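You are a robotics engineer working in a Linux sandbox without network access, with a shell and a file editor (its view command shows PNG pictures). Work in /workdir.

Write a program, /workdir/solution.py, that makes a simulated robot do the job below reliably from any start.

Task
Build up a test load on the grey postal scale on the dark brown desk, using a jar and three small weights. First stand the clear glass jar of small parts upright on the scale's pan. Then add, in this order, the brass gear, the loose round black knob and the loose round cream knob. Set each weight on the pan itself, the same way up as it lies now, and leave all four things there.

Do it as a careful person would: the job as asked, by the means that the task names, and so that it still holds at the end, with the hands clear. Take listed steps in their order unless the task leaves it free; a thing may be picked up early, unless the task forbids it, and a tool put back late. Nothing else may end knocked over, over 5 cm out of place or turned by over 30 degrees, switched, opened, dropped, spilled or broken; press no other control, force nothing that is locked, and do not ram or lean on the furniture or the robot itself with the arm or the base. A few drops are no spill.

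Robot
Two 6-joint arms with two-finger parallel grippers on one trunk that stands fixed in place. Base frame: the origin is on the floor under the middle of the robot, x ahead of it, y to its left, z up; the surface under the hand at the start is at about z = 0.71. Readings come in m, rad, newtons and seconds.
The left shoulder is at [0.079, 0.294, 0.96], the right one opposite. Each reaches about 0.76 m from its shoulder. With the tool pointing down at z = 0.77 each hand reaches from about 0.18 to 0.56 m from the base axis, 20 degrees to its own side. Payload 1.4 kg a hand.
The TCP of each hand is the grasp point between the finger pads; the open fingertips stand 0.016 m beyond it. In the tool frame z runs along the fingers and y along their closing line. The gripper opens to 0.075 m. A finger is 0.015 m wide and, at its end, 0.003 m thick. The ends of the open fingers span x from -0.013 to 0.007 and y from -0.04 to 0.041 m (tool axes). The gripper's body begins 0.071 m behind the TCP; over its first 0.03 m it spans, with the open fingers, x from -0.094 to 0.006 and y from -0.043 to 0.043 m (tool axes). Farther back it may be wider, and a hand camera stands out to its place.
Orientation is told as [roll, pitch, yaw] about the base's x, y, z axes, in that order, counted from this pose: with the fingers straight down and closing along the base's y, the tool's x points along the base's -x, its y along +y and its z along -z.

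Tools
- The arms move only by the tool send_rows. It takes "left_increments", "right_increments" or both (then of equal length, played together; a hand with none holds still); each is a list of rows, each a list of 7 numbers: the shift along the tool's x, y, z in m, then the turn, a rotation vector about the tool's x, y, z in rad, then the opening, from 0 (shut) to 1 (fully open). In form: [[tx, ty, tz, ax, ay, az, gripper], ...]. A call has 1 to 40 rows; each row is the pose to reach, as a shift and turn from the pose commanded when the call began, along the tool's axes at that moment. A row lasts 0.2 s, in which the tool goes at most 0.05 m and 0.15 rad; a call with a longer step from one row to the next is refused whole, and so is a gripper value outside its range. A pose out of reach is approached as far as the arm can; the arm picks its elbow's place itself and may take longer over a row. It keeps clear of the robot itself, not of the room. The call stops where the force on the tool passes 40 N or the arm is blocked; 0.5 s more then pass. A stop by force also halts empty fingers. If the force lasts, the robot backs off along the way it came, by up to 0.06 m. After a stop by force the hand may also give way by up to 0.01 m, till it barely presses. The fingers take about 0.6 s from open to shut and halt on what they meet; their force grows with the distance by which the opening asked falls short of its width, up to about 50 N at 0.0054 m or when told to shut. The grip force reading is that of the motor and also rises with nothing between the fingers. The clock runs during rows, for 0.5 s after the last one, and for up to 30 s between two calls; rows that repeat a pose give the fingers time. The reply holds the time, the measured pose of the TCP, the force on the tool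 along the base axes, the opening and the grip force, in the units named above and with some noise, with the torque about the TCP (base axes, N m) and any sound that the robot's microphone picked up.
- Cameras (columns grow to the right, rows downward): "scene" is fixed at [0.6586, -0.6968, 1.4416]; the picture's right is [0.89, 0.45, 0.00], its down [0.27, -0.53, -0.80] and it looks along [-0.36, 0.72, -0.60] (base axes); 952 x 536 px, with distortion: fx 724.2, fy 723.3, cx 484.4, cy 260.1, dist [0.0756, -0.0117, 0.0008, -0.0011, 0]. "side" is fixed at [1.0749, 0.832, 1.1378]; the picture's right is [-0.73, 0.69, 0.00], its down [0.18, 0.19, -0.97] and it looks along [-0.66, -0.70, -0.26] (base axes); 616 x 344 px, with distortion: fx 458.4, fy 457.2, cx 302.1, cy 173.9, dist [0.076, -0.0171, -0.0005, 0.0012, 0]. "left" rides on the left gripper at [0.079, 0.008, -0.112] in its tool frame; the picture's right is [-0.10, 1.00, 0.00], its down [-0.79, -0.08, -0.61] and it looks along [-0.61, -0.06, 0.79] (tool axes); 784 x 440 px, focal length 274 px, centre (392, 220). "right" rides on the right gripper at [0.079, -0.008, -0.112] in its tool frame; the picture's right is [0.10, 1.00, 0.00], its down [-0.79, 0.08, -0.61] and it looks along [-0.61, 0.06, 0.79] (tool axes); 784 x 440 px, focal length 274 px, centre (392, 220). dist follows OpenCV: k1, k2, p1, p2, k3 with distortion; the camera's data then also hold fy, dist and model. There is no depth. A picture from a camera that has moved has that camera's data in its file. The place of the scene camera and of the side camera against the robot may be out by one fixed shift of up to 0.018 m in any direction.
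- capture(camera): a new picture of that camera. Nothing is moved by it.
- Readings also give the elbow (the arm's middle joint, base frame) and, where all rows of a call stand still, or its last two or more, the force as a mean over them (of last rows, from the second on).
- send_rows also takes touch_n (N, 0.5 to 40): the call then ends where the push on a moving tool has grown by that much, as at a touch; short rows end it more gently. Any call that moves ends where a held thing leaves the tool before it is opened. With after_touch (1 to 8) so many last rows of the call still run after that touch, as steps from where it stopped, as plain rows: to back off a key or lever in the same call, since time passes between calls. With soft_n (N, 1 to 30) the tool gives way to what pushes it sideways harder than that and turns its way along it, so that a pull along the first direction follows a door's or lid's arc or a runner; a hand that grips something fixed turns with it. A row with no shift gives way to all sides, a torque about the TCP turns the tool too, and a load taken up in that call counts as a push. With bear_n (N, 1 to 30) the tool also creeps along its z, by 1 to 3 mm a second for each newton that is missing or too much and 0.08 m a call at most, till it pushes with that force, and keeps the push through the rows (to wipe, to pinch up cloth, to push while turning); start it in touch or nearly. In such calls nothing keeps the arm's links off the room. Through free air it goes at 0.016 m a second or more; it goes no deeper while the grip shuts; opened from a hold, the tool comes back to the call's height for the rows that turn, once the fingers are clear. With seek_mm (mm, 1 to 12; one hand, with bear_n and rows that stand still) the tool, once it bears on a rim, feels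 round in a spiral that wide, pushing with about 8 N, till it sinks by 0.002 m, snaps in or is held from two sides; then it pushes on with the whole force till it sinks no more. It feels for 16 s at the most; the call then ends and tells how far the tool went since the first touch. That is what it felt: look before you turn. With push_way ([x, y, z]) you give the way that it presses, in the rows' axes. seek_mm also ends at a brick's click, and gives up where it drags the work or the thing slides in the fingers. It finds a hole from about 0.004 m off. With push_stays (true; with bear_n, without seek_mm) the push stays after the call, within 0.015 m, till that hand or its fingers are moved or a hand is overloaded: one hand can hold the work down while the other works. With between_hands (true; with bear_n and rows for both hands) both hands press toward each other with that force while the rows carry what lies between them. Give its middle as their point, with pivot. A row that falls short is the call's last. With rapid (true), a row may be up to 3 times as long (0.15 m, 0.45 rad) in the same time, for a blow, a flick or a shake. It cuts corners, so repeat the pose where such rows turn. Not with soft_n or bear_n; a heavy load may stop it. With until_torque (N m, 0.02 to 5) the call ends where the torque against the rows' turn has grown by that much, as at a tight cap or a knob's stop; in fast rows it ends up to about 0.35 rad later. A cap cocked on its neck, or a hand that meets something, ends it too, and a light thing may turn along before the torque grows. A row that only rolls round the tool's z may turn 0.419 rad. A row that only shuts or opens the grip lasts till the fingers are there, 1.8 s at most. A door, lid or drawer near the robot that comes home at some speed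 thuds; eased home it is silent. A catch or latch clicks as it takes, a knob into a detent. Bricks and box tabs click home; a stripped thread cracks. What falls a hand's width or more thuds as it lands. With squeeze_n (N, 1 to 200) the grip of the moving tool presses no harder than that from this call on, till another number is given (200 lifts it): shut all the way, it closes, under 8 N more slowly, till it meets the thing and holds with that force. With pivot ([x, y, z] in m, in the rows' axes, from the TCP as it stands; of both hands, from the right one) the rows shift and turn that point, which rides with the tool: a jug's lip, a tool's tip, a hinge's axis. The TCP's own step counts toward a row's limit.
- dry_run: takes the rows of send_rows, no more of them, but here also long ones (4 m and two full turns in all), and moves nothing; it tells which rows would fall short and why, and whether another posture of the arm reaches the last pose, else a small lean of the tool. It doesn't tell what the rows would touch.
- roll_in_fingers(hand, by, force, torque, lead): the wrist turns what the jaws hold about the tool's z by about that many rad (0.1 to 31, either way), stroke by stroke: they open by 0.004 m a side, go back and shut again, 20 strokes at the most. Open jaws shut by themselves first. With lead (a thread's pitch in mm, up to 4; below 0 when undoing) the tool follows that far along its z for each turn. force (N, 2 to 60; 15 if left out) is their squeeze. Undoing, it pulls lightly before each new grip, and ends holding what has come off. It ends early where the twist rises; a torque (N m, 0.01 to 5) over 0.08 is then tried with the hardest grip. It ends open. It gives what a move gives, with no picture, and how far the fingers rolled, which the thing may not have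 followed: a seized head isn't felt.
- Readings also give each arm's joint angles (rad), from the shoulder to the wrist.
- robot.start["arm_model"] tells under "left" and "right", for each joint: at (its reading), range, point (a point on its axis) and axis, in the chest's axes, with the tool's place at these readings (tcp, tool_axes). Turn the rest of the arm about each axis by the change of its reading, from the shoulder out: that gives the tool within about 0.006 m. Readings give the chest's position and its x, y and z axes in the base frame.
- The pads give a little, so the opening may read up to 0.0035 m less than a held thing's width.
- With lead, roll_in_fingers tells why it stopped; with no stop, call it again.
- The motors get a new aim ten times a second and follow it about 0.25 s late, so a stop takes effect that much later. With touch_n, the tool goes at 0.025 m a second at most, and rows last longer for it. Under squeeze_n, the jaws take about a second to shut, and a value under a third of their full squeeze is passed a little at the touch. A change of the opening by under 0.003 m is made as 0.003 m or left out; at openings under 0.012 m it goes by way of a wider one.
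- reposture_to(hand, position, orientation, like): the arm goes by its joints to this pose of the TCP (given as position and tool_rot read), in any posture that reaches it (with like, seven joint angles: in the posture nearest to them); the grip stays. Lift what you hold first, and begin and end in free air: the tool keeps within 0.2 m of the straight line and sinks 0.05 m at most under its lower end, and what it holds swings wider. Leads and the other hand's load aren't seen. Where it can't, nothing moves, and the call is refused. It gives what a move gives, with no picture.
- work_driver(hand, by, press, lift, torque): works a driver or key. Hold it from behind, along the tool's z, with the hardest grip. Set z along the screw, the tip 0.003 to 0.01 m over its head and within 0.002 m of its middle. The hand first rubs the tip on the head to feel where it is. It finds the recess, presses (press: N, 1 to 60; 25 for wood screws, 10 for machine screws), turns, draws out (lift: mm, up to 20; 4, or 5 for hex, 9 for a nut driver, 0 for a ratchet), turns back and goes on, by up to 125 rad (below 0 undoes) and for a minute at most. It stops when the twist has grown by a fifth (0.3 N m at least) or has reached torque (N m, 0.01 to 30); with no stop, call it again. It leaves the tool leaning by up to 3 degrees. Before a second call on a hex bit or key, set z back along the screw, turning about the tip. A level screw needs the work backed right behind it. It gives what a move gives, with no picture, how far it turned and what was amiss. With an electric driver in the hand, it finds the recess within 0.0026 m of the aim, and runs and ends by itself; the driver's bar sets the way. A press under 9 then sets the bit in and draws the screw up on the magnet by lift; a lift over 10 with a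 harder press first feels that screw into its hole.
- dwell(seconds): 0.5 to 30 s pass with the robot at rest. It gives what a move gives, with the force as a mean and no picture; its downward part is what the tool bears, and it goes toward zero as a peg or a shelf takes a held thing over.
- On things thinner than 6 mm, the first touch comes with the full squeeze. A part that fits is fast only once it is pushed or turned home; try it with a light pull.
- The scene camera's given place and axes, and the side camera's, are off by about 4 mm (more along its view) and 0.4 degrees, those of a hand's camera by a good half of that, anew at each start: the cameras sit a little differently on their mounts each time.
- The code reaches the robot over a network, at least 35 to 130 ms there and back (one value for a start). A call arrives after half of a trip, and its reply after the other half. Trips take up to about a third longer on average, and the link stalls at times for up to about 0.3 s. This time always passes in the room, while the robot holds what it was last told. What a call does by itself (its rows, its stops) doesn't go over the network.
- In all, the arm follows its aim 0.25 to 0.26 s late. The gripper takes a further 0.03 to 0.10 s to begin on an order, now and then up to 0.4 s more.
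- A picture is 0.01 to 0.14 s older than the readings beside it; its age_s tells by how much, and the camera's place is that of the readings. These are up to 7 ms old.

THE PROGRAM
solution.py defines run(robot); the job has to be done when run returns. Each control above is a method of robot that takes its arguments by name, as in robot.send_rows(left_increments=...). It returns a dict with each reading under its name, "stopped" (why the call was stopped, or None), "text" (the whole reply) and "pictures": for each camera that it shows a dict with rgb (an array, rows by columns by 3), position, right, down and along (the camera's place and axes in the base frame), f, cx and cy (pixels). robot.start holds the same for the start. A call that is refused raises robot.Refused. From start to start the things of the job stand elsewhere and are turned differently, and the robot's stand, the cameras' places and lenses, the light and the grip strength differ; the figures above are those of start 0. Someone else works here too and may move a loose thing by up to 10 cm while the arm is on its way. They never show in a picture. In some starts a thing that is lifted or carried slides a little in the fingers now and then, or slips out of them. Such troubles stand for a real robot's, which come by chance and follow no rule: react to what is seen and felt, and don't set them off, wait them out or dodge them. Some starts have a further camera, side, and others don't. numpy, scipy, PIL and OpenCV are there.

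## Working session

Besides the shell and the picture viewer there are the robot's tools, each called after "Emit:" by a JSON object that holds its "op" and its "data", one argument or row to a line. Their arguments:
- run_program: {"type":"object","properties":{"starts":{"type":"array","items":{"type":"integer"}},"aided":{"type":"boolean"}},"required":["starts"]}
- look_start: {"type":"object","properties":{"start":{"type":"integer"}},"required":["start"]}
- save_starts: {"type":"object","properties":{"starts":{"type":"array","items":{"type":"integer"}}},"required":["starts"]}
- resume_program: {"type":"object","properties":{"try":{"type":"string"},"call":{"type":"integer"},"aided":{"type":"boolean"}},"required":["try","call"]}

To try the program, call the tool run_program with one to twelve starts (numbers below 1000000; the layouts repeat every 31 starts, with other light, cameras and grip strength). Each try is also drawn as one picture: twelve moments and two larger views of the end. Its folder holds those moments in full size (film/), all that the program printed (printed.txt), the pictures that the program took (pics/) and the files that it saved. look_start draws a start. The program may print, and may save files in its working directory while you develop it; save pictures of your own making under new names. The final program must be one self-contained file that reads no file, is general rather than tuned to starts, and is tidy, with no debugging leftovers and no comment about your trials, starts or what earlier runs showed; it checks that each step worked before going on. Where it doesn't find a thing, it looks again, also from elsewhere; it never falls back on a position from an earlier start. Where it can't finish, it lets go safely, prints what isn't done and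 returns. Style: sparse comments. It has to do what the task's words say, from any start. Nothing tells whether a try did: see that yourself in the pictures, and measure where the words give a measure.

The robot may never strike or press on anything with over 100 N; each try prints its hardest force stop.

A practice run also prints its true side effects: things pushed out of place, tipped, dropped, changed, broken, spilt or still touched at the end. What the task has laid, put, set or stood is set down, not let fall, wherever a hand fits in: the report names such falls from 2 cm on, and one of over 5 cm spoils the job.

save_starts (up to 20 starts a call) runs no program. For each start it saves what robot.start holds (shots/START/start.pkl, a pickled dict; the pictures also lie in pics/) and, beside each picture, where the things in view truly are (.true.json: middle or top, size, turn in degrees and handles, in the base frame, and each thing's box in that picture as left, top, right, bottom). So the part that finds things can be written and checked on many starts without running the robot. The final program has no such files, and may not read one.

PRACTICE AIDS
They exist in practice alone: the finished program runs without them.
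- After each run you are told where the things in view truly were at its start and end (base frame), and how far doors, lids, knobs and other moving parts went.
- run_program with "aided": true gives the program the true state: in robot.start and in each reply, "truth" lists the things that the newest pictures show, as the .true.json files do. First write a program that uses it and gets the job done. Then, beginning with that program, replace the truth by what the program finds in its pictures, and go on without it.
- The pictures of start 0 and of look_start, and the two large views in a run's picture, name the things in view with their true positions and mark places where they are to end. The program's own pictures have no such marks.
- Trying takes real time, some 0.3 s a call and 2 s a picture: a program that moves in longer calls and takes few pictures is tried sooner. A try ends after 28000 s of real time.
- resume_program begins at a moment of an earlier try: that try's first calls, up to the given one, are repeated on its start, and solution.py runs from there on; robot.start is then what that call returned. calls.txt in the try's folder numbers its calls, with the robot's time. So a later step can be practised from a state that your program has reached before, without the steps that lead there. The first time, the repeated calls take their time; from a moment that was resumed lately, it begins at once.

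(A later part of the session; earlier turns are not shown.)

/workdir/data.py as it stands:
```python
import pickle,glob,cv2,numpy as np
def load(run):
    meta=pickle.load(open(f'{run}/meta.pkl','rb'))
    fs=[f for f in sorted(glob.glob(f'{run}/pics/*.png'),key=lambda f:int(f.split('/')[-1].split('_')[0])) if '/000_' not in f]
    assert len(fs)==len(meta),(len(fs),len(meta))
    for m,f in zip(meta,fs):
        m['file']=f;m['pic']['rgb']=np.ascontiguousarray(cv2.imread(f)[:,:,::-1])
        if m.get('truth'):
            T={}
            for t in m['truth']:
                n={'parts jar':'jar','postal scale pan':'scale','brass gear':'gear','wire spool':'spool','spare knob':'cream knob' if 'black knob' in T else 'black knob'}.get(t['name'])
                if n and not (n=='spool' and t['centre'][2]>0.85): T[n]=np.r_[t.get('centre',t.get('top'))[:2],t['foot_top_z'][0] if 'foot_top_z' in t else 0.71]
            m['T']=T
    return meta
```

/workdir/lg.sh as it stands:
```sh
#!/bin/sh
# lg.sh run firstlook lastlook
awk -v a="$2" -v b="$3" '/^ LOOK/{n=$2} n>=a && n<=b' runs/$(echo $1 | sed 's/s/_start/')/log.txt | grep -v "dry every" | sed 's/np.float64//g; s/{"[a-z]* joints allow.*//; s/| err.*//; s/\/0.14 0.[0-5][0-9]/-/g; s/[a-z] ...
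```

Emit:
{"op": "run_program", "data": {
  "starts": [35,48,49,50,62,63,64,65,66,67,68,69],
  "aided": true
}}

```text
start 35: the program ran to its end; ended at 119 s after 94 calls; force stops 0; side effects: jar tipped; spare knob tipped; spare knob on the floor; picture: runs/013_start35/film.png
truly, at the start (base frame, m): parts jar middle [0.547, -0.184, 0.76], turned 130.0 degrees; postal scale pan top [0.53, 0.009, 0.751], turned 0.0 degrees; brass gear middle [0.305, 0.119, 0.719], turned 173.0 degrees; spare knob middle [0.375, 0.062, 0.721], turned -116.0 degrees; spare knob middle [0.343, -0.178, 0.721], turned -177.0 degrees; postal scale middle [0.53, -0.013, 0.73], turned 0.0 degrees; wire spool middle [0.55, -0.336, 0.735], turned 0.0 degrees
truly, at the end (base frame, m): parts jar middle [0.301, -0.225, 0.738], turned 24.0 degrees; postal scale pan top [0.53, 0.009, 0.751], turned 0.0 degrees; brass gear middle [0.305, 0.119, 0.719], turned 173.0 degrees; spare knob middle [0.375, 0.062, 0.721], turned -116.0 degrees; spare knob middle [-0.047, -0.8, 0.018], turned 152.0 degrees; gooseneck lamp power switch middle [0.314, 0.624, 0.961], turned to -0.0 degrees (shut 0.0, open 18.0); gooseneck lamp middle [0.253, 0.67, 1.122], turned 0.0 degrees; desk speaker volume knob middle [0.17, 0.675, 0.962], turned to 0.0 degrees (shut 0.0, open 180.0); desk microphone middle [0.05, 0.67, 1.086], turned 30.0 degrees; book middle [0.05, 0.4, 0.671], turned 3.0 degrees; desk speaker middle [0.19, 0.73, 1.03], turned -20.0 degrees; stiff coiled cable middle [0.26, 0.7, 0.825], turned 140.0 degrees; wire spool middle [0.55, -0.336, 0.735], turned 0.0 degrees; stiff coiled cable middle [0.26, 0.7, 0.803], turned 70.0 degrees; book middle [0.05, 0.4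, 0.647], turned 0.0 degrees; stiff coiled cable middle [0.26, 0.7, 0.781], turned 0.0 degrees
truly, parts that move: gooseneck lamp power switch turns from 0 (shut) to 18 (open) degrees: -0 at the start, -0 to -0 on the way, -0 at the end; desk left writing slide slides from 0 (shut) to 300 (open) mm: 0 at the start, 0 to 0 on the way, 0 at the end; desk speaker volume knob turns from 0 (shut) to 180 (open) degrees: 0 at the start, 0 to 0 on the way, 0 at the end; desk left top drawer slides from 0 (shut) to 380 (open) mm: 0 at the start, 0 to 0 on the way, 0 at the end
Setback: the jar has moved.
Setback: the jar is not in the fingers.
The jar could not be found.
Not done, or not seen on the pan: jar, gear, black knob, cream knob.

start 48: the program ran to its end; ended at 165 s after 149 calls; force stops 0; side effects: none; picture: runs/013_start48/film.png
truly, at the start (base frame, m): parts jar middle [0.444, -0.266, 0.76], turned -111.0 degrees; postal scale pan top [0.53, 0.014, 0.751], turned 0.0 degrees; brass gear middle [0.39, 0.09, 0.719], turned -144.0 degrees; spare knob middle [0.393, -0.019, 0.721], turned 110.0 degrees; spare knob middle [0.326, -0.073, 0.721], turned -137.0 degrees; postal scale middle [0.53, -0.008, 0.73], turned 0.0 degrees; desk left writing slide middle [0.534, -0.05, 0.661], slid to 0.0 (shut 0.0, open 0.3); wire spool middle [0.55, -0.331, 0.735], turned 0.0 degrees
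truly, at the end (base frame, m): parts jar middle [0.575, -0.016, 0.801], turned -92.0 degrees; postal scale pan top [0.53, 0.014, 0.751], turned 0.0 degrees; brass gear middle [0.544, 0.055, 0.76], turned -172.0 degrees; spare knob middle [0.476, 0.06, 0.762], turned 81.0 degrees; spare knob middle [0.478, -0.031, 0.762], turned -163.0 degrees; gooseneck lamp power switch middle [0.314, 0.624, 0.961], turned to -0.0 degrees (shut 0.0, open 18.0); gooseneck lamp middle [0.253, 0.67, 1.122], turned 0.0 degrees; desk microphone middle [0.05, 0.67, 1.086], turned 30.0 degrees; desk speaker middle [0.19, 0.73, 1.03], turned -20.0 degrees; stiff coiled cable middle [0.26, 0.7, 0.825], turned 140.0 degrees; book middle [0.05, 0.4, 0.671], turned 3.0 degrees; wire spool middle [0.55, -0.331, 0.735], turned 0.0 degrees; stiff coiled cable middle [0.26, 0.7, 0.803], turned 70.0 degrees; stiff coiled cable middle [0.26, 0.7, 0.781], turned 0.0 degrees; book middle [0.05, 0.4, 0.647], turned 0.0 degrees; book middle [0.03, 0.71, 0.85], turned 3.0 degrees
truly, parts that move: desk left writing slide slides from 0 (shut) to 300 (open) mm: 0 at the start, 0 to 0 on the way, 0 at the end; gooseneck lamp power switch turns from 0 (shut) to 18 (open) degrees: -0 at the start, -0 to -0 on the way, -0 at the end; desk left top drawer slides from 0 (shut) to 380 (open) mm: 0 at the start, 0 to 0 on the way, 0 at the end; desk left file drawer slides from 0 (shut) to 400 (open) mm: 0 at the start, 0 to 0 on the way, 0 at the end; desk speaker volume knob turns from 0 (shut) to 180 (open) degrees: 0 at the start, 0 to 0 on the way, 0 at the end
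Setback: the jar has moved.
The jar, the gear and both knobs stand on the pan.

start 49: the program ran to its end; ended at 165 s after 161 calls; force stops 0; side effects: none; picture: runs/013_start49/film.png
truly, at the start (base frame, m): parts jar middle [0.454, -0.443, 0.76], turned -19.0 degrees; postal scale pan top [0.53, -0.126, 0.751], turned 0.0 degrees; brass gear middle [0.469, 0.011, 0.719], turned -87.0 degrees; spare knob middle [0.384, 0.031, 0.721], turned -117.0 degrees; spare knob middle [0.3, -0.177, 0.721], turned -69.0 degrees; postal scale middle [0.53, -0.148, 0.73], turned 0.0 degrees; desk left writing slide middle [0.534, -0.05, 0.661], slid to 0.0 (shut 0.0, open 0.3); wire spool middle [0.55, -0.471, 0.735], turned 0.0 degrees; desk left top drawer middle [0.504, -0.05, 0.557], slid to 0.0 (shut 0.0, open 0.38)
truly, at the end (base frame, m): parts jar middle [0.578, -0.158, 0.801], turned 18.0 degrees; postal scale pan top [0.53, -0.126, 0.751], turned 0.0 degrees; brass gear middle [0.54, -0.085, 0.76], turned -93.0 degrees; spare knob middle [0.479, -0.081, 0.762], turned -136.0 degrees; spare knob middle [0.482, -0.168, 0.762], turned -108.0 degrees; wire spool middle [0.55, -0.471, 0.735], turned 0.0 degrees; postal scale middle [0.53, -0.148, 0.73], turned 0.0 degrees
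truly, parts that move: desk left writing slide slides from 0 (shut) to 300 (open) mm: 0 at the start, 0 to 0 on the way, 0 at the end; desk left top drawer slides from 0 (shut) to 380 (open) mm: 0 at the start, 0 to 0 on the way, 0 at the end; desk lamp power switch turns from 0 (shut) to 18 (open) degrees: -0 at the start, -0 to -0 on the way, -0 at the end; gooseneck lamp power switch turns from 0 (shut) to 18 (open) degrees: -0 at the start, -0 to -0 on the way, -0 at the end; desk speaker volume knob turns from 0 (shut) to 180 (open) degrees: 0 at the start, 0 to 0 on the way, 0 at the end
Setback: the gear has moved.
The jar, the gear and both knobs stand on the pan.

start 50: the program ran to its end; ended at 167 s after 147 calls; force stops 0; side effects: none; picture: runs/013_start50/film.png
truly, at the start (base frame, m): parts jar middle [0.426, -0.236, 0.76], turned -6.0 degrees; postal scale pan top [0.48, 0.055, 0.751], turned 0.0 degrees; brass gear middle [0.293, 0.16, 0.719], turned 115.0 degrees; spare knob middle [0.301, -0.018, 0.721], turned 8.0 degrees; spare knob middle [0.263, -0.081, 0.721], turned 119.0 degrees; postal scale middle [0.48, 0.033, 0.73], turned 0.0 degrees; wire spool middle [0.5, -0.29, 0.735], turned 0.0 degrees; desk left writing slide middle [0.484, 0.0, 0.661], slid to 0.0 (shut 0.0, open 0.3); bottle of cement middle [0.71, 0.04, 0.912], turned -90.0 degrees; bottle of ink middle [0.715, -0.005, 0.935], turned -90.0 degrees
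truly, at the end (base frame, m): parts jar middle [0.524, 0.024, 0.801], turned 19.0 degrees; postal scale pan top [0.48, 0.055, 0.751], turned 0.0 degrees; brass gear middle [0.492, 0.094, 0.76], turned 116.0 degrees; spare knob middle [0.429, 0.101, 0.762], turned 33.0 degrees; spare knob middle [0.43, 0.011, 0.762], turned 174.0 degrees; gooseneck lamp power switch middle [0.264, 0.674, 0.961], turned to -0.0 degrees (shut 0.0, open 18.0); wire spool middle [0.5, -0.29, 0.735], turned 0.0 degrees; gooseneck lamp middle [0.203, 0.72, 1.122], turned 0.0 degrees; book middle [0.0, 0.45, 0.671], turned 3.0 degrees; stiff coiled cable middle [0.21, 0.75, 0.825], turned 140.0 degrees; book middle [0.0, 0.45, 0.647], turned 0.0 degrees; desk microphone middle [0.0, 0.72, 1.086], turned 30.0 degrees; desk speaker middle [0.14, 0.78, 1.03], turned -20.0 degrees; stiff coiled cable middle [0.21, 0.75, 0.803], turned 70.0 degrees
truly, parts that move: desk left writing slide slides from 0 (shut) to 300 (open) mm: 0 at the start, 0 to 0 on the way, 0 at the end; gooseneck lamp power switch turns from 0 (shut) to 18 (open) degrees: -0 at the start, -0 to -0 on the way, -0 at the end; desk left top drawer slides from 0 (shut) to 380 (open) mm: 0 at the start, 0 to 0 on the way, 0 at the end
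The jar, the gear and both knobs stand on the pan.

start 62: the program ran to its end; ended at 154 s after 141 calls; force stops 0; side effects: none; picture: runs/013_start62/film.png
truly, at the start (base frame, m): parts jar middle [0.522, -0.062, 0.76], turned 162.0 degrees; postal scale pan top [0.53, 0.122, 0.751], turned 0.0 degrees; brass gear middle [0.379, 0.118, 0.719], turned 26.0 degrees; spare knob middle [0.346, 0.195, 0.721], turned 71.0 degrees; spare knob middle [0.329, -0.087, 0.721], turned -105.0 degrees; postal scale middle [0.53, 0.1, 0.73], turned 0.0 degrees; wire spool middle [0.55, -0.223, 0.735], turned 0.0 degrees
truly, at the end (base frame, m): parts jar middle [0.575, 0.087, 0.801], turned -167.0 degrees; postal scale pan top [0.53, 0.122, 0.751], turned 0.0 degrees; brass gear middle [0.544, 0.163, 0.76], turned 4.0 degrees; spare knob middle [0.478, 0.156, 0.762], turned 72.0 degrees; spare knob middle [0.48, 0.078, 0.762], turned -60.0 degrees; gooseneck lamp power switch middle [0.314, 0.724, 0.961], turned to -0.0 degrees (shut 0.0, open 18.0); book middle [0.05, 0.5, 0.671], turned 3.0 degrees; wire spool middle [0.55, -0.223, 0.735], turned 0.0 degrees; gooseneck lamp middle [0.253, 0.77, 1.122], turned 0.0 degrees; desk speaker volume knob middle [0.17, 0.775, 0.962], turned to 0.0 degrees (shut 0.0, open 180.0); book middle [0.05, 0.5, 0.647], turned 0.0 degrees
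truly, parts that move: desk left writing slide slides from 0 (shut) to 300 (open) mm: 0 at the start, 0 to 0 on the way, 0 at the end; gooseneck lamp power switch turns from 0 (shut) to 18 (open) degrees: -0 at the start, -0 to -0 on the way, -0 at the end; desk speaker volume knob turns from 0 (shut) to 180 (open) degrees: 0 at the start, 0 to 0 on the way, 0 at the end; desk left top drawer slides from 0 (shut) to 380 (open) mm: 0 at the start, 0 to 0 on the way, 0 at the end; desk left file drawer slides from 0 (shut) to 400 (open) mm: 0 at the start, 0 to 0 on the way, 0 at the end
The jar, the gear and both knobs stand on the pan.

start 63: the program ran to its end; ended at 86 s after 72 calls; force stops 0; side effects: jar tipped; picture: runs/013_start63/film.png
truly, at the start (base frame, m): parts jar middle [0.34, -0.269, 0.76], turned 93.0 degrees; postal scale pan top [0.462, -0.015, 0.751], turned 0.0 degrees; brass gear middle [0.434, 0.133, 0.719], turned 89.0 degrees; spare knob middle [0.304, -0.025, 0.721], turned -8.0 degrees; spare knob middle [0.328, -0.133, 0.721], turned 119.0 degrees; wire spool middle [0.482, -0.36, 0.735], turned 0.0 degrees; postal scale middle [0.462, -0.037, 0.73], turned 0.0 degrees; desk left writing slide middle [0.534, 0.0, 0.661], slid to 0.0 (shut 0.0, open 0.3); bottle of varnish middle [0.76, -0.19, 0.917], turned -90.0 degrees; oil pen middle [0.765, -0.14, 0.942], turned -90.0 degrees; tin of flux middle [0.76, -0.075, 0.9], turned -90.0 degrees; felt pen middle [0.77, -0.36, 0.966], turned 180.0 degrees; bottle of ink middle [0.765, -0.005, 0.935], turned -90.0 degrees; desk left top drawer middle [0.504, 0.0, 0.557], slid to 0.0 (shut 0.0, open 0.38); felt pen middle [0.795, -0.336, 0.966], turned 90.0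 degrees; bottle of cement middle [0.76, 0.04, 0.912], turned -90.0 degrees
truly, at the end (base frame, m): parts jar middle [0.386, -0.21, 0.738], turned 142.0 degrees; postal scale pan top [0.462, -0.015, 0.751], turned 0.0 degrees; brass gear middle [0.434, 0.133, 0.719], turned 89.0 degrees; spare knob middle [0.304, -0.025, 0.721], turned -8.0 degrees; spare knob middle [0.328, -0.133, 0.721], turned 119.0 degrees; wire spool middle [0.482, -0.36, 0.735], turned 0.0 degrees
truly, parts that move: desk left writing slide slides from 0 (shut) to 300 (open) mm: 0 at the start, 0 to 0 on the way, 0 at the end; desk left top drawer slides from 0 (shut) to 380 (open) mm: 0 at the start, 0 to 0 on the way, 0 at the end; gooseneck lamp power switch turns from 0 (shut) to 18 (open) degrees: -0 at the start, -0 to -0 on the way, -0 at the end
Setback: the jar is no longer where it was.
The jar could not be found.
Not done, or not seen on the pan: jar, gear, black knob, cream knob.

start 64: the program ran to its end; ended at 149 s after 141 calls; force stops 0; side effects: none; picture: runs/013_start64/film.png
truly, at the start (base frame, m): parts jar middle [0.394, -0.556, 0.76], turned 41.0 degrees; postal scale pan top [0.53, -0.233, 0.751], turned 0.0 degrees; brass gear middle [0.399, -0.011, 0.719], turned -14.0 degrees; spare knob middle [0.375, -0.121, 0.721], turned 23.0 degrees; spare knob middle [0.376, -0.459, 0.721], turned -137.0 degrees; postal scale middle [0.53, -0.255, 0.73], turned 0.0 degrees; wire spool middle [0.55, -0.578, 0.735], turned 0.0 degrees; desk left writing slide middle [0.534, -0.05, 0.661], slid to 0.0 (shut 0.0, open 0.3); felt pen middle [0.77, -0.41, 0.966], turned 180.0 degrees
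truly, at the end (base frame, m): parts jar middle [0.576, -0.266, 0.801], turned 82.0 degrees; postal scale pan top [0.53, -0.233, 0.751], turned 0.0 degrees; brass gear middle [0.546, -0.194, 0.76], turned -42.0 degrees; spare knob middle [0.479, -0.188, 0.762], turned 26.0 degrees; spare knob middle [0.48, -0.276, 0.762], turned -106.0 degrees; desk speaker volume knob middle [0.17, 0.675, 0.962], turned to 0.0 degrees (shut 0.0, open 180.0); desk microphone middle [0.05, 0.67, 1.086], turned 30.0 degrees; book middle [0.05, 0.4, 0.671], turned 3.0 degrees; desk speaker middle [0.19, 0.73, 1.03], turned -20.0 degrees; stiff coiled cable middle [0.26, 0.7, 0.825], turned 140.0 degrees; postal scale middle [0.53, -0.255, 0.73], turned 0.0 degrees; book middle [0.05, 0.4, 0.647], turned 0.0 degrees; stiff coiled cable middle [0.26, 0.7, 0.803], turned 70.0 degrees; stiff coiled cable middle [0.26, 0.7, 0.781], turned 0.0 degrees
truly, parts that move: desk left writing slide slides from 0 (shut) to 300 (open) mm: 0 at the start, 0 to 0 on the way, 0 at the end; desk speaker volume knob turns from 0 (shut) to 180 (open) degrees: 0 at the start, 0 to 0 on the way, 0 at the end; desk lamp power switch turns from 0 (shut) to 18 (open) degrees: -0 at the start, -0 to -0 on the way, -0 at the end; desk left top drawer slides from 0 (shut) to 380 (open) mm: 0 at the start, 0 to 0 on the way, 0 at the end; gooseneck lamp power switch turns from 0 (shut) to 18 (open) degrees: -0 at the start, -0 to -0 on the way, -0 at the end
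The jar, the gear and both knobs stand on the pan.

start 65: the program ran to its end; ended at 146 s after 136 calls; force stops 0; side effects: none; picture: runs/013_start65/film.png
truly, at the start (base frame, m): parts jar middle [0.465, -0.212, 0.76], turned -178.0 degrees; postal scale pan top [0.48, -0.018, 0.751], turned 0.0 degrees; brass gear middle [0.43, 0.131, 0.719], turned -72.0 degrees; spare knob middle [0.295, 0.076, 0.721], turned -99.0 degrees; spare knob middle [0.335, -0.003, 0.721], turned 126.0 degrees; postal scale middle [0.48, -0.04, 0.73], turned 0.0 degrees; wire spool middle [0.5, -0.363, 0.735], turned 0.0 degrees; tin of flux middle [0.71, -0.125, 0.9], turned -90.0 degrees; oil pen middle [0.715, -0.19, 0.942], turned -90.0 degrees; bottle of varnish middle [0.71, -0.24, 0.917], turned -90.0 degrees; bottle of ink middle [0.715, -0.055, 0.935], turned -90.0 degrees; bottle of cement middle [0.71, -0.01, 0.912], turned -90.0 degrees
truly, at the end (base frame, m): parts jar middle [0.527, -0.048, 0.801], turned -162.0 degrees; postal scale pan top [0.48, -0.018, 0.751], turned 0.0 degrees; brass gear middle [0.491, 0.022, 0.76], turned -114.0 degrees; spare knob middle [0.427, 0.029, 0.762], turned -78.0 degrees; spare knob middle [0.431, -0.048, 0.762], turned 113.0 degrees; gooseneck lamp power switch middle [0.264, 0.624, 0.961], turned to -0.0 degrees (shut 0.0, open 18.0); gooseneck lamp middle [0.203, 0.67, 1.122], turned 0.0 degrees; wire spool middle [0.5, -0.363, 0.735], turned 0.0 degrees; desk speaker middle [0.14, 0.73, 1.03], turned -20.0 degrees; stiff coiled cable middle [0.21, 0.7, 0.825], turned 140.0 degrees; desk microphone middle [0.0, 0.67, 1.086], turned 30.0 degrees; stiff coiled cable middle [0.21, 0.7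, 0.803], turned 70.0 degrees; stiff coiled cable middle [0.21, 0.7, 0.781], turned 0.0 degrees
truly, parts that move: gooseneck lamp power switch turns from 0 (shut) to 18 (open) degrees: -0 at the start, -0 to -0 on the way, -0 at the end; desk left writing slide slides from 0 (shut) to 300 (open) mm: 0 at the start, 0 to 0 on the way, 0 at the end; desk left top drawer slides from 0 (shut) to 380 (open) mm: 0 at the start, 0 to 0 on the way, 0 at the end; desk left file drawer slides from 0 (shut) to 400 (open) mm: 0 at the start, 0 to 0 on the way, 0 at the end; desk speaker volume knob turns from 0 (shut) to 180 (open) degrees: 0 at the start, 0 to 0 on the way, 0 at the end
The jar, the gear and both knobs stand on the pan.

start 66: the program ran to its end; ended at 154 s after 139 calls; force stops 0; side effects: none; picture: runs/013_start66/film.png
truly, at the start (base frame, m): parts jar middle [0.547, -0.184, 0.76], turned 130.0 degrees; postal scale pan top [0.53, 0.009, 0.751], turned 0.0 degrees; brass gear middle [0.305, 0.119, 0.719], turned 173.0 degrees; spare knob middle [0.375, 0.062, 0.721], turned -116.0 degrees; spare knob middle [0.343, -0.178, 0.721], turned -177.0 degrees; postal scale middle [0.53, -0.013, 0.73], turned 0.0 degrees; wire spool middle [0.55, -0.336, 0.735], turned 0.0 degrees; desk left writing slide middle [0.534, -0.05, 0.661], slid to 0.0 (shut 0.0, open 0.3)
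truly, at the end (base frame, m): parts jar middle [0.576, -0.022, 0.801], turned 144.0 degrees; postal scale pan top [0.53, 0.009, 0.751], turned 0.0 degrees; brass gear middle [0.546, 0.047, 0.76], turned 176.0 degrees; spare knob middle [0.476, 0.044, 0.762], turned -110.0 degrees; spare knob middle [0.481, -0.033, 0.762], turned 160.0 degrees; gooseneck lamp power switch middle [0.314, 0.624, 0.961], turned to -0.0 degrees (shut 0.0, open 18.0); gooseneck lamp middle [0.253, 0.67, 1.122], turned 0.0 degrees; desk microphone middle [0.05, 0.67, 1.086], turned 30.0 degrees; desk speaker middle [0.19, 0.73, 1.03], turned -20.0 degrees; book middle [0.05, 0.4, 0.671], turned 3.0 degrees; stiff coiled cable middle [0.26, 0.7, 0.825], turned 140.0 degrees; wire spool middle [0.55, -0.336, 0.735], turned 0.0 degrees; stiff coiled cable middle [0.26, 0.7, 0.803], turned 70.0 degrees; book middle [0.05, 0.4, 0.647], turned 0.0 degrees; stiff coiled cable middle [0.26, 0.7, 0.781], turned 0.0 degrees; book middle [0.03, 0.71, 0.85], turned 3.0 degrees
truly, parts that move: desk left writing slide slides from 0 (shut) to 300 (open) mm: 0 at the start, 0 to 0 on the way, 0 at the end; gooseneck lamp power switch turns from 0 (shut) to 18 (open) degrees: -0 at the start, -0 to -0 on the way, -0 at the end; desk left top drawer slides from 0 (shut) to 380 (open) mm: 0 at the start, 0 to 0 on the way, 0 at the end; desk left file drawer slides from 0 (shut) to 400 (open) mm: 0 at the start, 0 to 0 on the way, 0 at the end; desk speaker volume knob turns from 0 (shut) to 180 (open) degrees: 0 at the start, 0 to 0 on the way, 0 at the end
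The jar, the gear and both knobs stand on the pan.

start 67: the program ran to its end; ended at 154 s after 145 calls; force stops 0; side effects: none; picture: runs/013_start67/film.png
truly, at the start (base frame, m): parts jar middle [0.555, -0.381, 0.76], turned -122.0 degrees; postal scale pan top [0.53, -0.122, 0.751], turned 0.0 degrees; brass gear middle [0.298, 0.117, 0.719], turned 94.0 degrees; spare knob middle [0.379, -0.174, 0.721], turned 100.0 degrees; spare knob middle [0.333, -0.281, 0.721], turned -48.0 degrees; postal scale middle [0.53, -0.144, 0.73], turned 0.0 degrees; desk left writing slide middle [0.534, 0.0, 0.661], slid to 0.0 (shut 0.0, open 0.3); wire spool middle [0.55, -0.467, 0.735], turned 0.0 degrees; seat cloth middle [0.074, -0.639, 0.554], its own corners [[0.23, -0.798, 0.554], [0.231, -0.496, 0.554], [-0.072, -0.487, 0.554], [-0.074, -0.789, 0.554]], 100% lying open; desk left top drawer middle [0.504, 0.0, 0.557], slid to 0.0 (shut 0.0, open 0.38)
truly, at the end (base frame, m): parts jar middle [0.575, -0.154, 0.801], turned -67.0 degrees; postal scale pan top [0.53, -0.122, 0.751], turned 0.0 degrees; brass gear middle [0.543, -0.084, 0.76], turned 120.0 degrees; spare knob middle [0.479, -0.078, 0.762], turned 107.0 degrees; spare knob middle [0.482, -0.164, 0.762], turned -63.0 degrees; gooseneck lamp power switch middle [0.314, 0.674, 0.961], turned to -0.0 degrees (shut 0.0, open 18.0); gooseneck lamp middle [0.253, 0.72, 1.122], turned 0.0 degrees; desk speaker volume knob middle [0.17, 0.725, 0.962], turned to 0.0 degrees (shut 0.0, open 180.0); book middle [0.05, 0.45, 0.671], turned 3.0 degrees; book middle [0.05, 0.45, 0.647], turned 0.0 degrees; wire spool middle [0.55, -0.467, 0.735], turned 0.0 degrees; desk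 microphone middle [0.05, 0.72, 1.086], turned 30.0 degrees; stiff coiled cable middle [0.26, 0.75, 0.825], turned 140.0 degrees; desk speaker middle [0.19, 0.78, 1.03], turned -20.0 degrees; postal scale middle [0.53, -0.144, 0.73], turned 0.0 degrees; stiff coiled cable middle [0.26, 0.75, 0.803], turned 70.0 degrees
truly, parts that move: desk left writing slide slides from 0 (shut) to 300 (open) mm: 0 at the start, 0 to 0 on the way, 0 at the end; desk left top drawer slides from 0 (shut) to 380 (open) mm: 0 at the start, 0 to 0 on the way, 0 at the end; gooseneck lamp power switch turns from 0 (shut) to 18 (open) degrees: -0 at the start, -0 to -0 on the way, -0 at the end; desk speaker volume knob turns from 0 (shut) to 180 (open) degrees: 0 at the start, 0 to 0 on the way, 0 at the end; desk lamp power switch turns from 0 (shut) to 18 (open) degrees: -0 at the start, -0 to -0 on the way, -0 at the end; desk left file drawer slides from 0 (shut) to 400 (open) mm: 0 at the start, 0 to 0 on the way, 0 at the end
The jar, the gear and both knobs stand on the pan.

start 68: the program ran to its end; ended at 155 s after 146 calls; force stops 0; side effects: none; picture: runs/013_start68/film.png
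truly, at the start (base frame, m): parts jar middle [0.395, -0.287, 0.76], turned -63.0 degrees; postal scale pan top [0.53, -0.031, 0.751], turned 0.0 degrees; brass gear middle [0.528, 0.11, 0.719], turned 82.0 degrees; spare knob middle [0.376, -0.01, 0.721], turned 117.0 degrees; spare knob middle [0.298, -0.194, 0.721], turned -99.0 degrees; wire spool middle [0.55, -0.376, 0.735], turned 0.0 degrees; postal scale middle [0.53, -0.053, 0.73], turned 0.0 degrees; bottle of varnish middle [0.76, -0.24, 0.917], turned -90.0 degrees; oil pen middle [0.765, -0.19, 0.942], turned -90.0 degrees; tin of flux middle [0.76, -0.125, 0.9], turned -90.0 degrees
truly, at the end (base frame, m): parts jar middle [0.574, -0.063, 0.801], turned -40.0 degrees; postal scale pan top [0.53, -0.031, 0.751], turned 0.0 degrees; brass gear middle [0.546, 0.011, 0.76], turned 42.0 degrees; spare knob middle [0.478, 0.016, 0.762], turned 114.0 degrees; spare knob middle [0.483, -0.062, 0.762], turned -137.0 degrees; gooseneck lamp power switch middle [0.314, 0.624, 0.961], turned to -0.0 degrees (shut 0.0, open 18.0); gooseneck lamp middle [0.253, 0.67, 1.122], turned 0.0 degrees; desk microphone middle [0.05, 0.67, 1.086], turned 30.0 degrees; desk speaker middle [0.19, 0.73, 1.03], turned -20.0 degrees; book middle [0.05, 0.4, 0.671], turned 3.0 degrees; stiff coiled cable middle [0.26, 0.7, 0.825], turned 140.0 degrees; wire spool middle [0.55, -0.376, 0.735], turned 0.0 degrees; stiff coiled cable middle [0.26, 0.7, 0.803], turned 70.0 degrees; book middle [0.05, 0.4, 0.647], turned 0.0 degrees; stiff coiled cable middle [0.26, 0.7, 0.781], turned 0.0 degrees; book middle [0.03, 0.71, 0.85], turned 3.0 degrees
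truly, parts that move: gooseneck lamp power switch turns from 0 (shut) to 18 (open) degrees: -0 at the start, -0 to -0 on the way, -0 at the end; desk left writing slide slides from 0 (shut) to 300 (open) mm: 0 at the start, 0 to 0 on the way, 0 at the end; desk left top drawer slides from 0 (shut) to 380 (open) mm: 0 at the start, 0 to 0 on the way, 0 at the end; desk left file drawer slides from 0 (shut) to 400 (open) mm: 0 at the start, 0 to 0 on the way, 0 at the end; desk speaker volume knob turns from 0 (shut) to 180 (open) degrees: 0 at the start, 0 to 0 on the way, 0 at the end
The jar, the gear and both knobs stand on the pan.

start 69: the program ran to its end; ended at 174 s after 158 calls; force stops 0; side effects: none; picture: runs/013_start69/film.png
truly, at the start (base frame, m): parts jar middle [0.519, -0.353, 0.76], turned -133.0 degrees; postal scale pan top [0.48, -0.16, 0.751], turned 0.0 degrees; brass gear middle [0.305, -0.077, 0.719], turned -60.0 degrees; spare knob middle [0.32, -0.138, 0.721], turned -3.0 degrees; spare knob middle [0.333, -0.196, 0.721], turned 40.0 degrees; postal scale middle [0.48, -0.182, 0.73], turned 0.0 degrees; desk left writing slide middle [0.484, -0.05, 0.661], slid to 0.0 (shut 0.0, open 0.3); wire spool middle [0.5, -0.505, 0.735], turned 0.0 degrees; desk left top drawer middle [0.454, -0.05, 0.557], slid to 0.0 (shut 0.0, open 0.38); bottle of cement middle [0.71, -0.01, 0.912], turned -90.0 degrees; bottle of ink middle [0.715, -0.055, 0.935], turned -90.0 degrees
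truly, at the end (base frame, m): parts jar middle [0.525, -0.193, 0.801], turned -114.0 degrees; postal scale pan top [0.48, -0.16, 0.751], turned 0.0 degrees; brass gear middle [0.492, -0.12, 0.76], turned -23.0 degrees; spare knob middle [0.431, -0.127, 0.762], turned 25.0 degrees; spare knob middle [0.432, -0.203, 0.762], turned 18.0 degrees; postal scale middle [0.48, -0.183, 0.73], turned 0.0 degrees; wire spool middle [0.5, -0.505, 0.735], turned 0.0 degrees
truly, parts that move: desk left writing slide slides from 0 (shut) to 300 (open) mm: 0 at the start, 0 to 0 on the way, 0 at the end; desk left top drawer slides from 0 (shut) to 380 (open) mm: 0 at the start, 0 to 0 on the way, 0 at the end; desk left file drawer slides from 0 (shut) to 400 (open) mm: 0 at the start, 0 to 0 on the way, 0 at the end; gooseneck lamp power switch turns from 0 (shut) to 18 (open) degrees: -0 at the start, -0 to -0 on the way, -0 at the end
Setback: the gear is no longer where it was.
The jar, the gear and both knobs stand on the pan.
```

```bash
cd /workdir; export OMP_NUM_THREADS=1; ./lg.sh 013s35 3 17 190 | grep -v "^ est-true.*sp\[[^H]*$" | head -70; echo; ./lg.sh 013s63 3 9 190 | head -40; python3 - <<'E'
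import pickle,numpy as np
for r,n in (('35',17),('63',10)):
  m=pickle.load(open(f'runs/013_start{r}/meta.pkl','rb'));last=None
  for i,x in enumerate(m[:n]):
    p=[(t.get('centre'),t.get('yaw'),t.get('tilt')) for t in x['truth'] if t['name']=='parts jar']
    if p and p!=last: print(r,i,p);last=p
E
```

```text
 LOOK 3 0.4s scale/0 0.97, jar/0 0.94, gear/0 0.99, black/0 0.99, cream/0 0.97, spool/0 0.98 
 est-true sc[ 6 -9 0] ja[ 3 -10 0] ge[ 8 -6 0] bl[ 7 -7 -1] cr[ 3 -7 0]
TRANSFER jar
CHOOSE jar
 -> Plan(cost=(0.6897), arm='right', tilt=0.58, yaw=(0.2129), end_yaw=(0.4740), spot=array([ 0.043 , -0.0335]))
PICK jar
 t15.5 r n6 d [-153.2 -92.3 153.6] p [ 0.468 -0.2032 0.9076] F [-6.8, -1.3, -0.2] w 0.075 0.0 
LINE_UP jar 0.118 0.02
 t16.3 r n1 d [ 7.7 2.5 15.4] p [ 0.4771 -0.1985 0.8955] F [0.2, 0.1, 3.2] w 0.075 0.0 
 LOOK 4 0.6s scale/0 0.94, jar/0 0.97, spool/0 0.99 
LINE_UP jar 0.0730 0.005
 t18.2 r n3 d [13.3 1.7 53.4] p [ 0.4916 -0.1949 0.8393] F [-7.1, -3.0, 1.0] w 0.075 0.0 
 t19.0 r n1 d [-7.6 1.4 -1.1] p [ 0.498 -0.1919 0.8455] F [-4.2, -1.4, 0.5] w 0.075 0.1 
 LOOK 5 0.6s scale/0 0.80, jar/0 0.23, jar/0.035 0.00, jar/0.14 0.90, spool/0 0.99 
 SETBACK in line_up the jar has moved
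 SETBACK in pick the jar has moved
WITHDRAW right
 t20.9 r n3 d [-33.1 -0.1 -46.9] p [ 0.4982 -0.1898 0.8928] F [1.0, -1.1, -2.3] w 0.075 0.0 
 t21.8 r n1 d [-5.2 -2.1 -8.7] p [ 0.4997 -0.1904 0.9052] F [6.2, 2.6, -0.1] w 0.075 0.0 
 LOOK 6 0.3s scale/0 0.95, jar/0 0.99, spool/0 1.00 
 SETBACK in transfer the jar has moved
TRANSFER jar
CHOOSE jar
 -> Plan(cost=(0.6855), arm='right', tilt=0.58, yaw=(0.1702), end_yaw=(0.4748), spot=array([ 0.043 , -0.0335]))
PICK jar
 t23.8 r n2 d [ 72.3 -18.7 -49.9] p [ 0.4183 -0.2245 0.9052] F [5.4, 1.5, 0.7] w 0.075 0.0 
LINE_UP jar 0.118 0.02
 t24.6 r n1 d [ 9.6 -1.2 11.1] p [ 0.4158 -0.2263 0.897 ] F [-0.9, 0.1, 3.2] w 0.075 0.1 
 LOOK 7 0.4s scale/0 0.92, jar/0 0.97, black/0 0.99, spool/0 0.99 
LINE_UP jar 0.0730 0.005
 t26.6 r n4 d [ 6.1 -1.6 59.9] p [ 0.4418 -0.2282 0.8411] F [-4.4, 0.0, 1.6] w 0.075 0.0 
 t27.4 r n1 d [-6.3 3.9 -0.5] p [ 0.4486 -0.2234 0.8466] F [2.2, -1.3, 0.0] w 0.075 0.1 
 LOOK 8 0.5s scale/0 0.75, jar/0 0.96, spool/0 1.00 
LINE_UP jar 0.0 0.004
 t29.6 r n5 d [ 6.3 4.7 87.4] p [ 0.4921 -0.2125 0.7731] F [-5.6, -1.4, 2.4] w 0.075 0.2 
 LOOK 9 0.5s scale/0 0.58, jar/0 0.89, spool/0 0.99 
 t31.6 r n3 d [0. 0. 0.] p [ 0.4931 -0.2125 0.7737] F [-2.3, -0.8, 2.1] w 0.0552 49.8 
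 t32.6 r n2 d [-10.4 -0.1 -14.7] p [ 0.4861 -0.2138 0.7758] F [2.0, -0.8, -6.4] w 0.0552 50.4 
 t33.6 r n2 d [-14.7 0.1 -9.4] p [ 0.4867 -0.2142 0.7857] F [-0.6, -0.3, -5.3] w 0.0552 50.1 
 t34.4 r n1 d [-8.8 0.7 -1.4] p [ 0.4914 -0.2132 0.7922] F [3.7, 0.3, -6.0] w 0.0552 49.7 
 LOOK 10 0.9s scale/0 0.65, spool/0 0.99 
 est-true sc[ 6 -8 0] ge[ 7 -5 0] bl[ 6 -6 0] cr[ 3 -7 0] sp[ 0 -9 0] HELD [ 0.496 -0.216 0.726 0.827] [ 1.1 -9.8 0.7] slid -0.2
DELIVER right
CARRY right [ 0.5727 -0.0362 0.8123] 0.4751
 t37.9 r n8 d [-57.9 67.1 -11.8] p [ 0.5285 -0.1481 0.8465] F [0.1, -0.1, 0.4] w 0.0 37.0 stopped in row 8 (right hand): the held thing left the tool; the commanded pose is now the measured 
 SETBACK in carry the jar is not in the fingers
 SETBACK in deliver the jar is not in the fingers
WITHDRAW right
 t39.1 r n3 d [-36.2 -0.5 -45.2] p [ 0.5267 -0.1495 0.8966] F [-1.9, -1.3, -1.8] w 0.0 36.8 
 t39.9 r n1 d [-6.4 0.8 -4.9] p [ 0.5282 -0.1493 0.9056] F [2.9, 0.2, -3.2] w 0.0 36.9 
 LOOK 11 0.3s scale/0 0.95, jar/None 0.16, 
 SETBACK in transfer the jar is not in the fingers
UNSEEN {'jar'} [ 0.5004 -0.2241 0.7098]
 t42.4 r n7 d [ 143.4 63.6 -237.1] p [ 0.2608 -0.1459 1.005 ] F [2.0, 2.4, 2.4] w 0.004 0.1 {'heard': 'thud, thud'}
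 LOOK 12 0.7s scale/0 0.98, jar/None 0.23, gear/0 0.99, black/0 0.99, cream/0 0.39, cream/0.035 0.00, spool/0 0.99 
 est-true sc[ 5 -8 0] ge[ 6 -5 0] bl[ 6 -6 0] cr[408 457 717]
 t45.0 r n6 d [ 50.9 -248.5 -15.5] p [ 0.2581 -0.4003 1.0024] F [-2.2, 3.4, -4.1] w 0.004 0.0 
 LOOK 13 0.7s scale/0 0.38, scale/0.035 0.83, jar/None 0.25, gear/0 0.98, black/0 0.98, cream/0 0.22, cream/0.035 0.00, spool/0 0.97 
 t47.0 r n3 d [ 8.3 50.3 -1.2] p [ 0.2508 -0.3503 0.9995] F [3.2, -2.3, 3.5] w 0.004 0.0 
 t49.2 l n8 d [ 74.9 -341.3 -27.6] p [0.2626 0.0016 0.9962] F [-3.4, 5.4, -3.7] w 0.0031 0.1 
 LOOK 14 0.7s scale/0 0.93, jar/None 0.27, black/0 0.99, cream/0 0.20, cream/0.035 0.00, spool/0 0.99 
 t51.7 l n5 d [ 56. 188.8 -24.3] p [0.2642 0.1991 1.0034] F [2.5, -2.2, 0.4] w 0.0031 0.0 
 LOOK 15 0.6s scale/0 0.87, jar/None 0.25, gear/0 0.97, black/0 0.99, cream/0 0.33, cream/0.035 0.00, spool/0 0.99 
 t54.0 l n5 d [ 55.6 140.3 -14.5] p [0.2465 0.3505 1.003 ] F [-0.4, -0.9, 0.0] w 0.0031 0.0 
 t56.2 r n8 d [ -8.7 164.4 90. ] p [ 0.3278 -0.2052 0.9166] F [-2.9, -1.1, 0.2] w 0.004 0.0 
 LOOK 16 0.5s scale/0 0.97, jar/None 0.22, gear/0 0.99, black/0 0.95, cream/0 0.24, cream/0.035 0.00, spool/0 0.99 
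 t58.6 r n5 d [-156.2 -15.4 37.8] p [ 0.47 -0.1258 0.9354] F [-7.8, -4.0, -2.4] w 0.004 0.0 
 LOOK 17 0.6s scale/0 0.96, jar/None 0.16, spool/0 0.99 
 t61.1 r n5 d [ 4.3 -224.2 1.7] p [ 0.4702 -0.3482 0.9313] F [1.7, 0.9, 0.1] w 0.004 0.1 

 LOOK 3 0.3s scale/0 0.97, jar/0 0.95, gear/0 0.98, black/0 0.98, cream/0 0.98, spool/0 0.99 
 est-true sc[ 0 -8 0] ja[-2 -7 0] ge[ 2 -8 0] bl[ 0 -7 0] cr[-1 -7 1] sp[-4 -8 0]
TRANSFER jar
CHOOSE jar
 -> Plan(cost=(0.3907), arm='right', tilt=0.34, yaw=(0.3365), end_yaw=(0.5006), spot=array([ 0.043 , -0.0335]))
PICK jar
 t15.0 r n4 d [ 21.8 -137. 97.2] p [ 0.2993 -0.2828 0.9065] F [-0.1, 1.2, 3.5] w 0.075 0.0 
LINE_UP jar 0.118 0.02
 t15.8 r n1 d [10.2 1.2 16.8] p [ 0.2954 -0.2837 0.8872] F [1.7, -0.1, 2.4] w 0.075 0.0 
 LOOK 4 0.3s scale/0 0.97, jar/0 0.97, gear/0 0.93, black/0 0.99, cream/0 0.99, spool/0 0.99 
 est-true sc[-1 -8 0] ja[-3 -7 0] ge[ 1 -8 0] bl[ 0 -7 0] cr[-1 -7 1] sp[-4 -8 0]
LINE_UP jar 0.0730 0.005
 t17.3 r n3 d [-2.2 -2.2 47.8] p [ 0.3121 -0.2785 0.8429] F [0.5, -1.1, 2.4] w 0.075 0.1 
 LOOK 5 0.4s scale/0 0.92, jar/0 0.26, jar/0.035 0.00, black/0 0.99, cream/0 0.99, spool/0 1.00 
 est-true sc[-1 -7 0] ja[-45 -63 14] ge[ 1 -7 0] bl[ 0 -7 0] cr[-1 -7 1] sp[-4 -8 0]
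 LOOK 6 0.4s scale/0 0.93, jar/0 0.26, jar/0.035 0.00, black/0 0.99, cream/0 0.99, spool/0 1.00 
 est-true sc[-1 -7 0] ja[-48 -66 12] ge[ 1 -7 0] bl[ 0 -7 0] cr[-1 -7 1] sp[-4 -8 0]
 SETBACK in line_up the jar is no longer where it was
 SETBACK in pick the jar is no longer where it was
WITHDRAW right
 t19.4 r n3 d [-19.4 0.1 -53.5] p [ 0.3095 -0.2786 0.8923] F [1.8, -0.1, -2.3] w 0.075 0.0 
 t20.2 r n1 d [-4.8 -0.8 -6.3] p [ 0.3112 -0.2792 0.899 ] F [0.8, 0.1, -4.3] w 0.075 0.1 
 LOOK 7 0.5s scale/0 0.94, jar/None 0.36, gear/0 0.97, black/0 0.99, cream/0 0.99, spool/0 0.99 
 est-true sc[-1 -7 0] ge[ 1 -7 0] bl[ 0 -7 0] cr[-1 -7 1] sp[-4 -8 0]
 SETBACK in transfer the jar is no longer where it was
UNSEEN {'jar'} [ 0.3376 -0.2762 0.7096]
 t22.2 r n4 d [ 53.2 -92.3 -126.8] p [ 0.2611 -0.3986 1.0014] F [-3.1, 3.1, -4.8] w 0.0042 0.1 
 LOOK 8 0.5s scale/0 0.94, jar/None 0.27, gear/0 0.89, black/0 0.98, cream/0 0.98, spool/0 0.99 
 est-true sc[-1 -7 0] ge[ 0 -7 0] bl[ 0 -7 0] cr[-1 -7 1] sp[-4 -8 0]
 t24.5 r n6 d [ 2. 248.6 0.3] p [ 0.2558 -0.1522 1.003 ] F [-2.2, -3.1, -2.7] w 0.0042 0.0 
 LOOK 9 0.5s scale/0 0.97, jar/None 0.24, gear/0 0.98, black/0 0.98, cream/0 0.98, spool/0 0.99 
 est-true sc[-1 -7 0] ge[ 0 -7 0] bl[-1 -7 0] cr[-1 -7 1] sp[-4 -8 0]
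 t26.6 r n5 d [ 44.3 -192.4 -13.7] p [ 0.2514 -0.348 1.0032] F [0.3, 1.6, 1.7] w 0.0042 0.1 
 t28.9 l n8 d [ 70.7 -340.7 -29. ] p [0.2641 0.0021 1.0048] F [-3.7, 5.3, -3.5] w 0.0039 0.1 
35 0 [([0.547, -0.184, 0.76], 130.0, 0)]
35 5 [([0.499, -0.216, 0.76], 132.0, 0)]
35 10 [([0.496, -0.216, 0.777], 132.0, 1)]
35 11 [([0.322, -0.215, 0.738], 24.0, 90)]
35 12 [([0.301, -0.225, 0.738], 24.0, 90)]
63 0 [([0.34, -0.269, 0.76], 93.0, 0)]
63 5 [([0.383, -0.213, 0.74], 148.0, 95)]
63 6 [([0.386, -0.21, 0.738], 142.0, 90)]
```

```bash
cd /workdir; export OMP_NUM_THREADS=1; python3 rp.py 013s63 4 5 013s35 10 12; ls runs/013_start63/film runs/013_start63
```

```text
013s63 4 scale/0 0.96, jar/0 0.97, gear/0 0.93, black/0 0.99, cream/0 0.99, spool/0 0.99
013s63 5 scale/0 0.92, jar/0 0.26, jar/0.035 0.00, jar/0.14 0.36, gear/0.14 0.41, black/0 0.99, cream/0 0.99, spool/0 1.00
013s35 10 scale/0 0.65, gear/0.14 0.00, black/0.14 0.18, cream/0.14 0.18, spool/0 0.99
013s35 12 scale/0 0.98, jar/None 0.23, gear/0 0.99, black/0 0.99, cream/0 0.39, cream/0.035 0.00, cream/0.14 0.32, spool/0 0.99
runs/013_start63:
calls.txt
film
film.png
log.txt
meta.pkl
pics
printed.txt
solution.py

runs/013_start63/film:
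00_0s.png
01_7s.png
02_18s.png
03_24s.png
04_31s.png
05_37s.png
06_49s.png
07_55s.png
08_62s.png
09_68s.png
10_82s.png
11_86s.png
```

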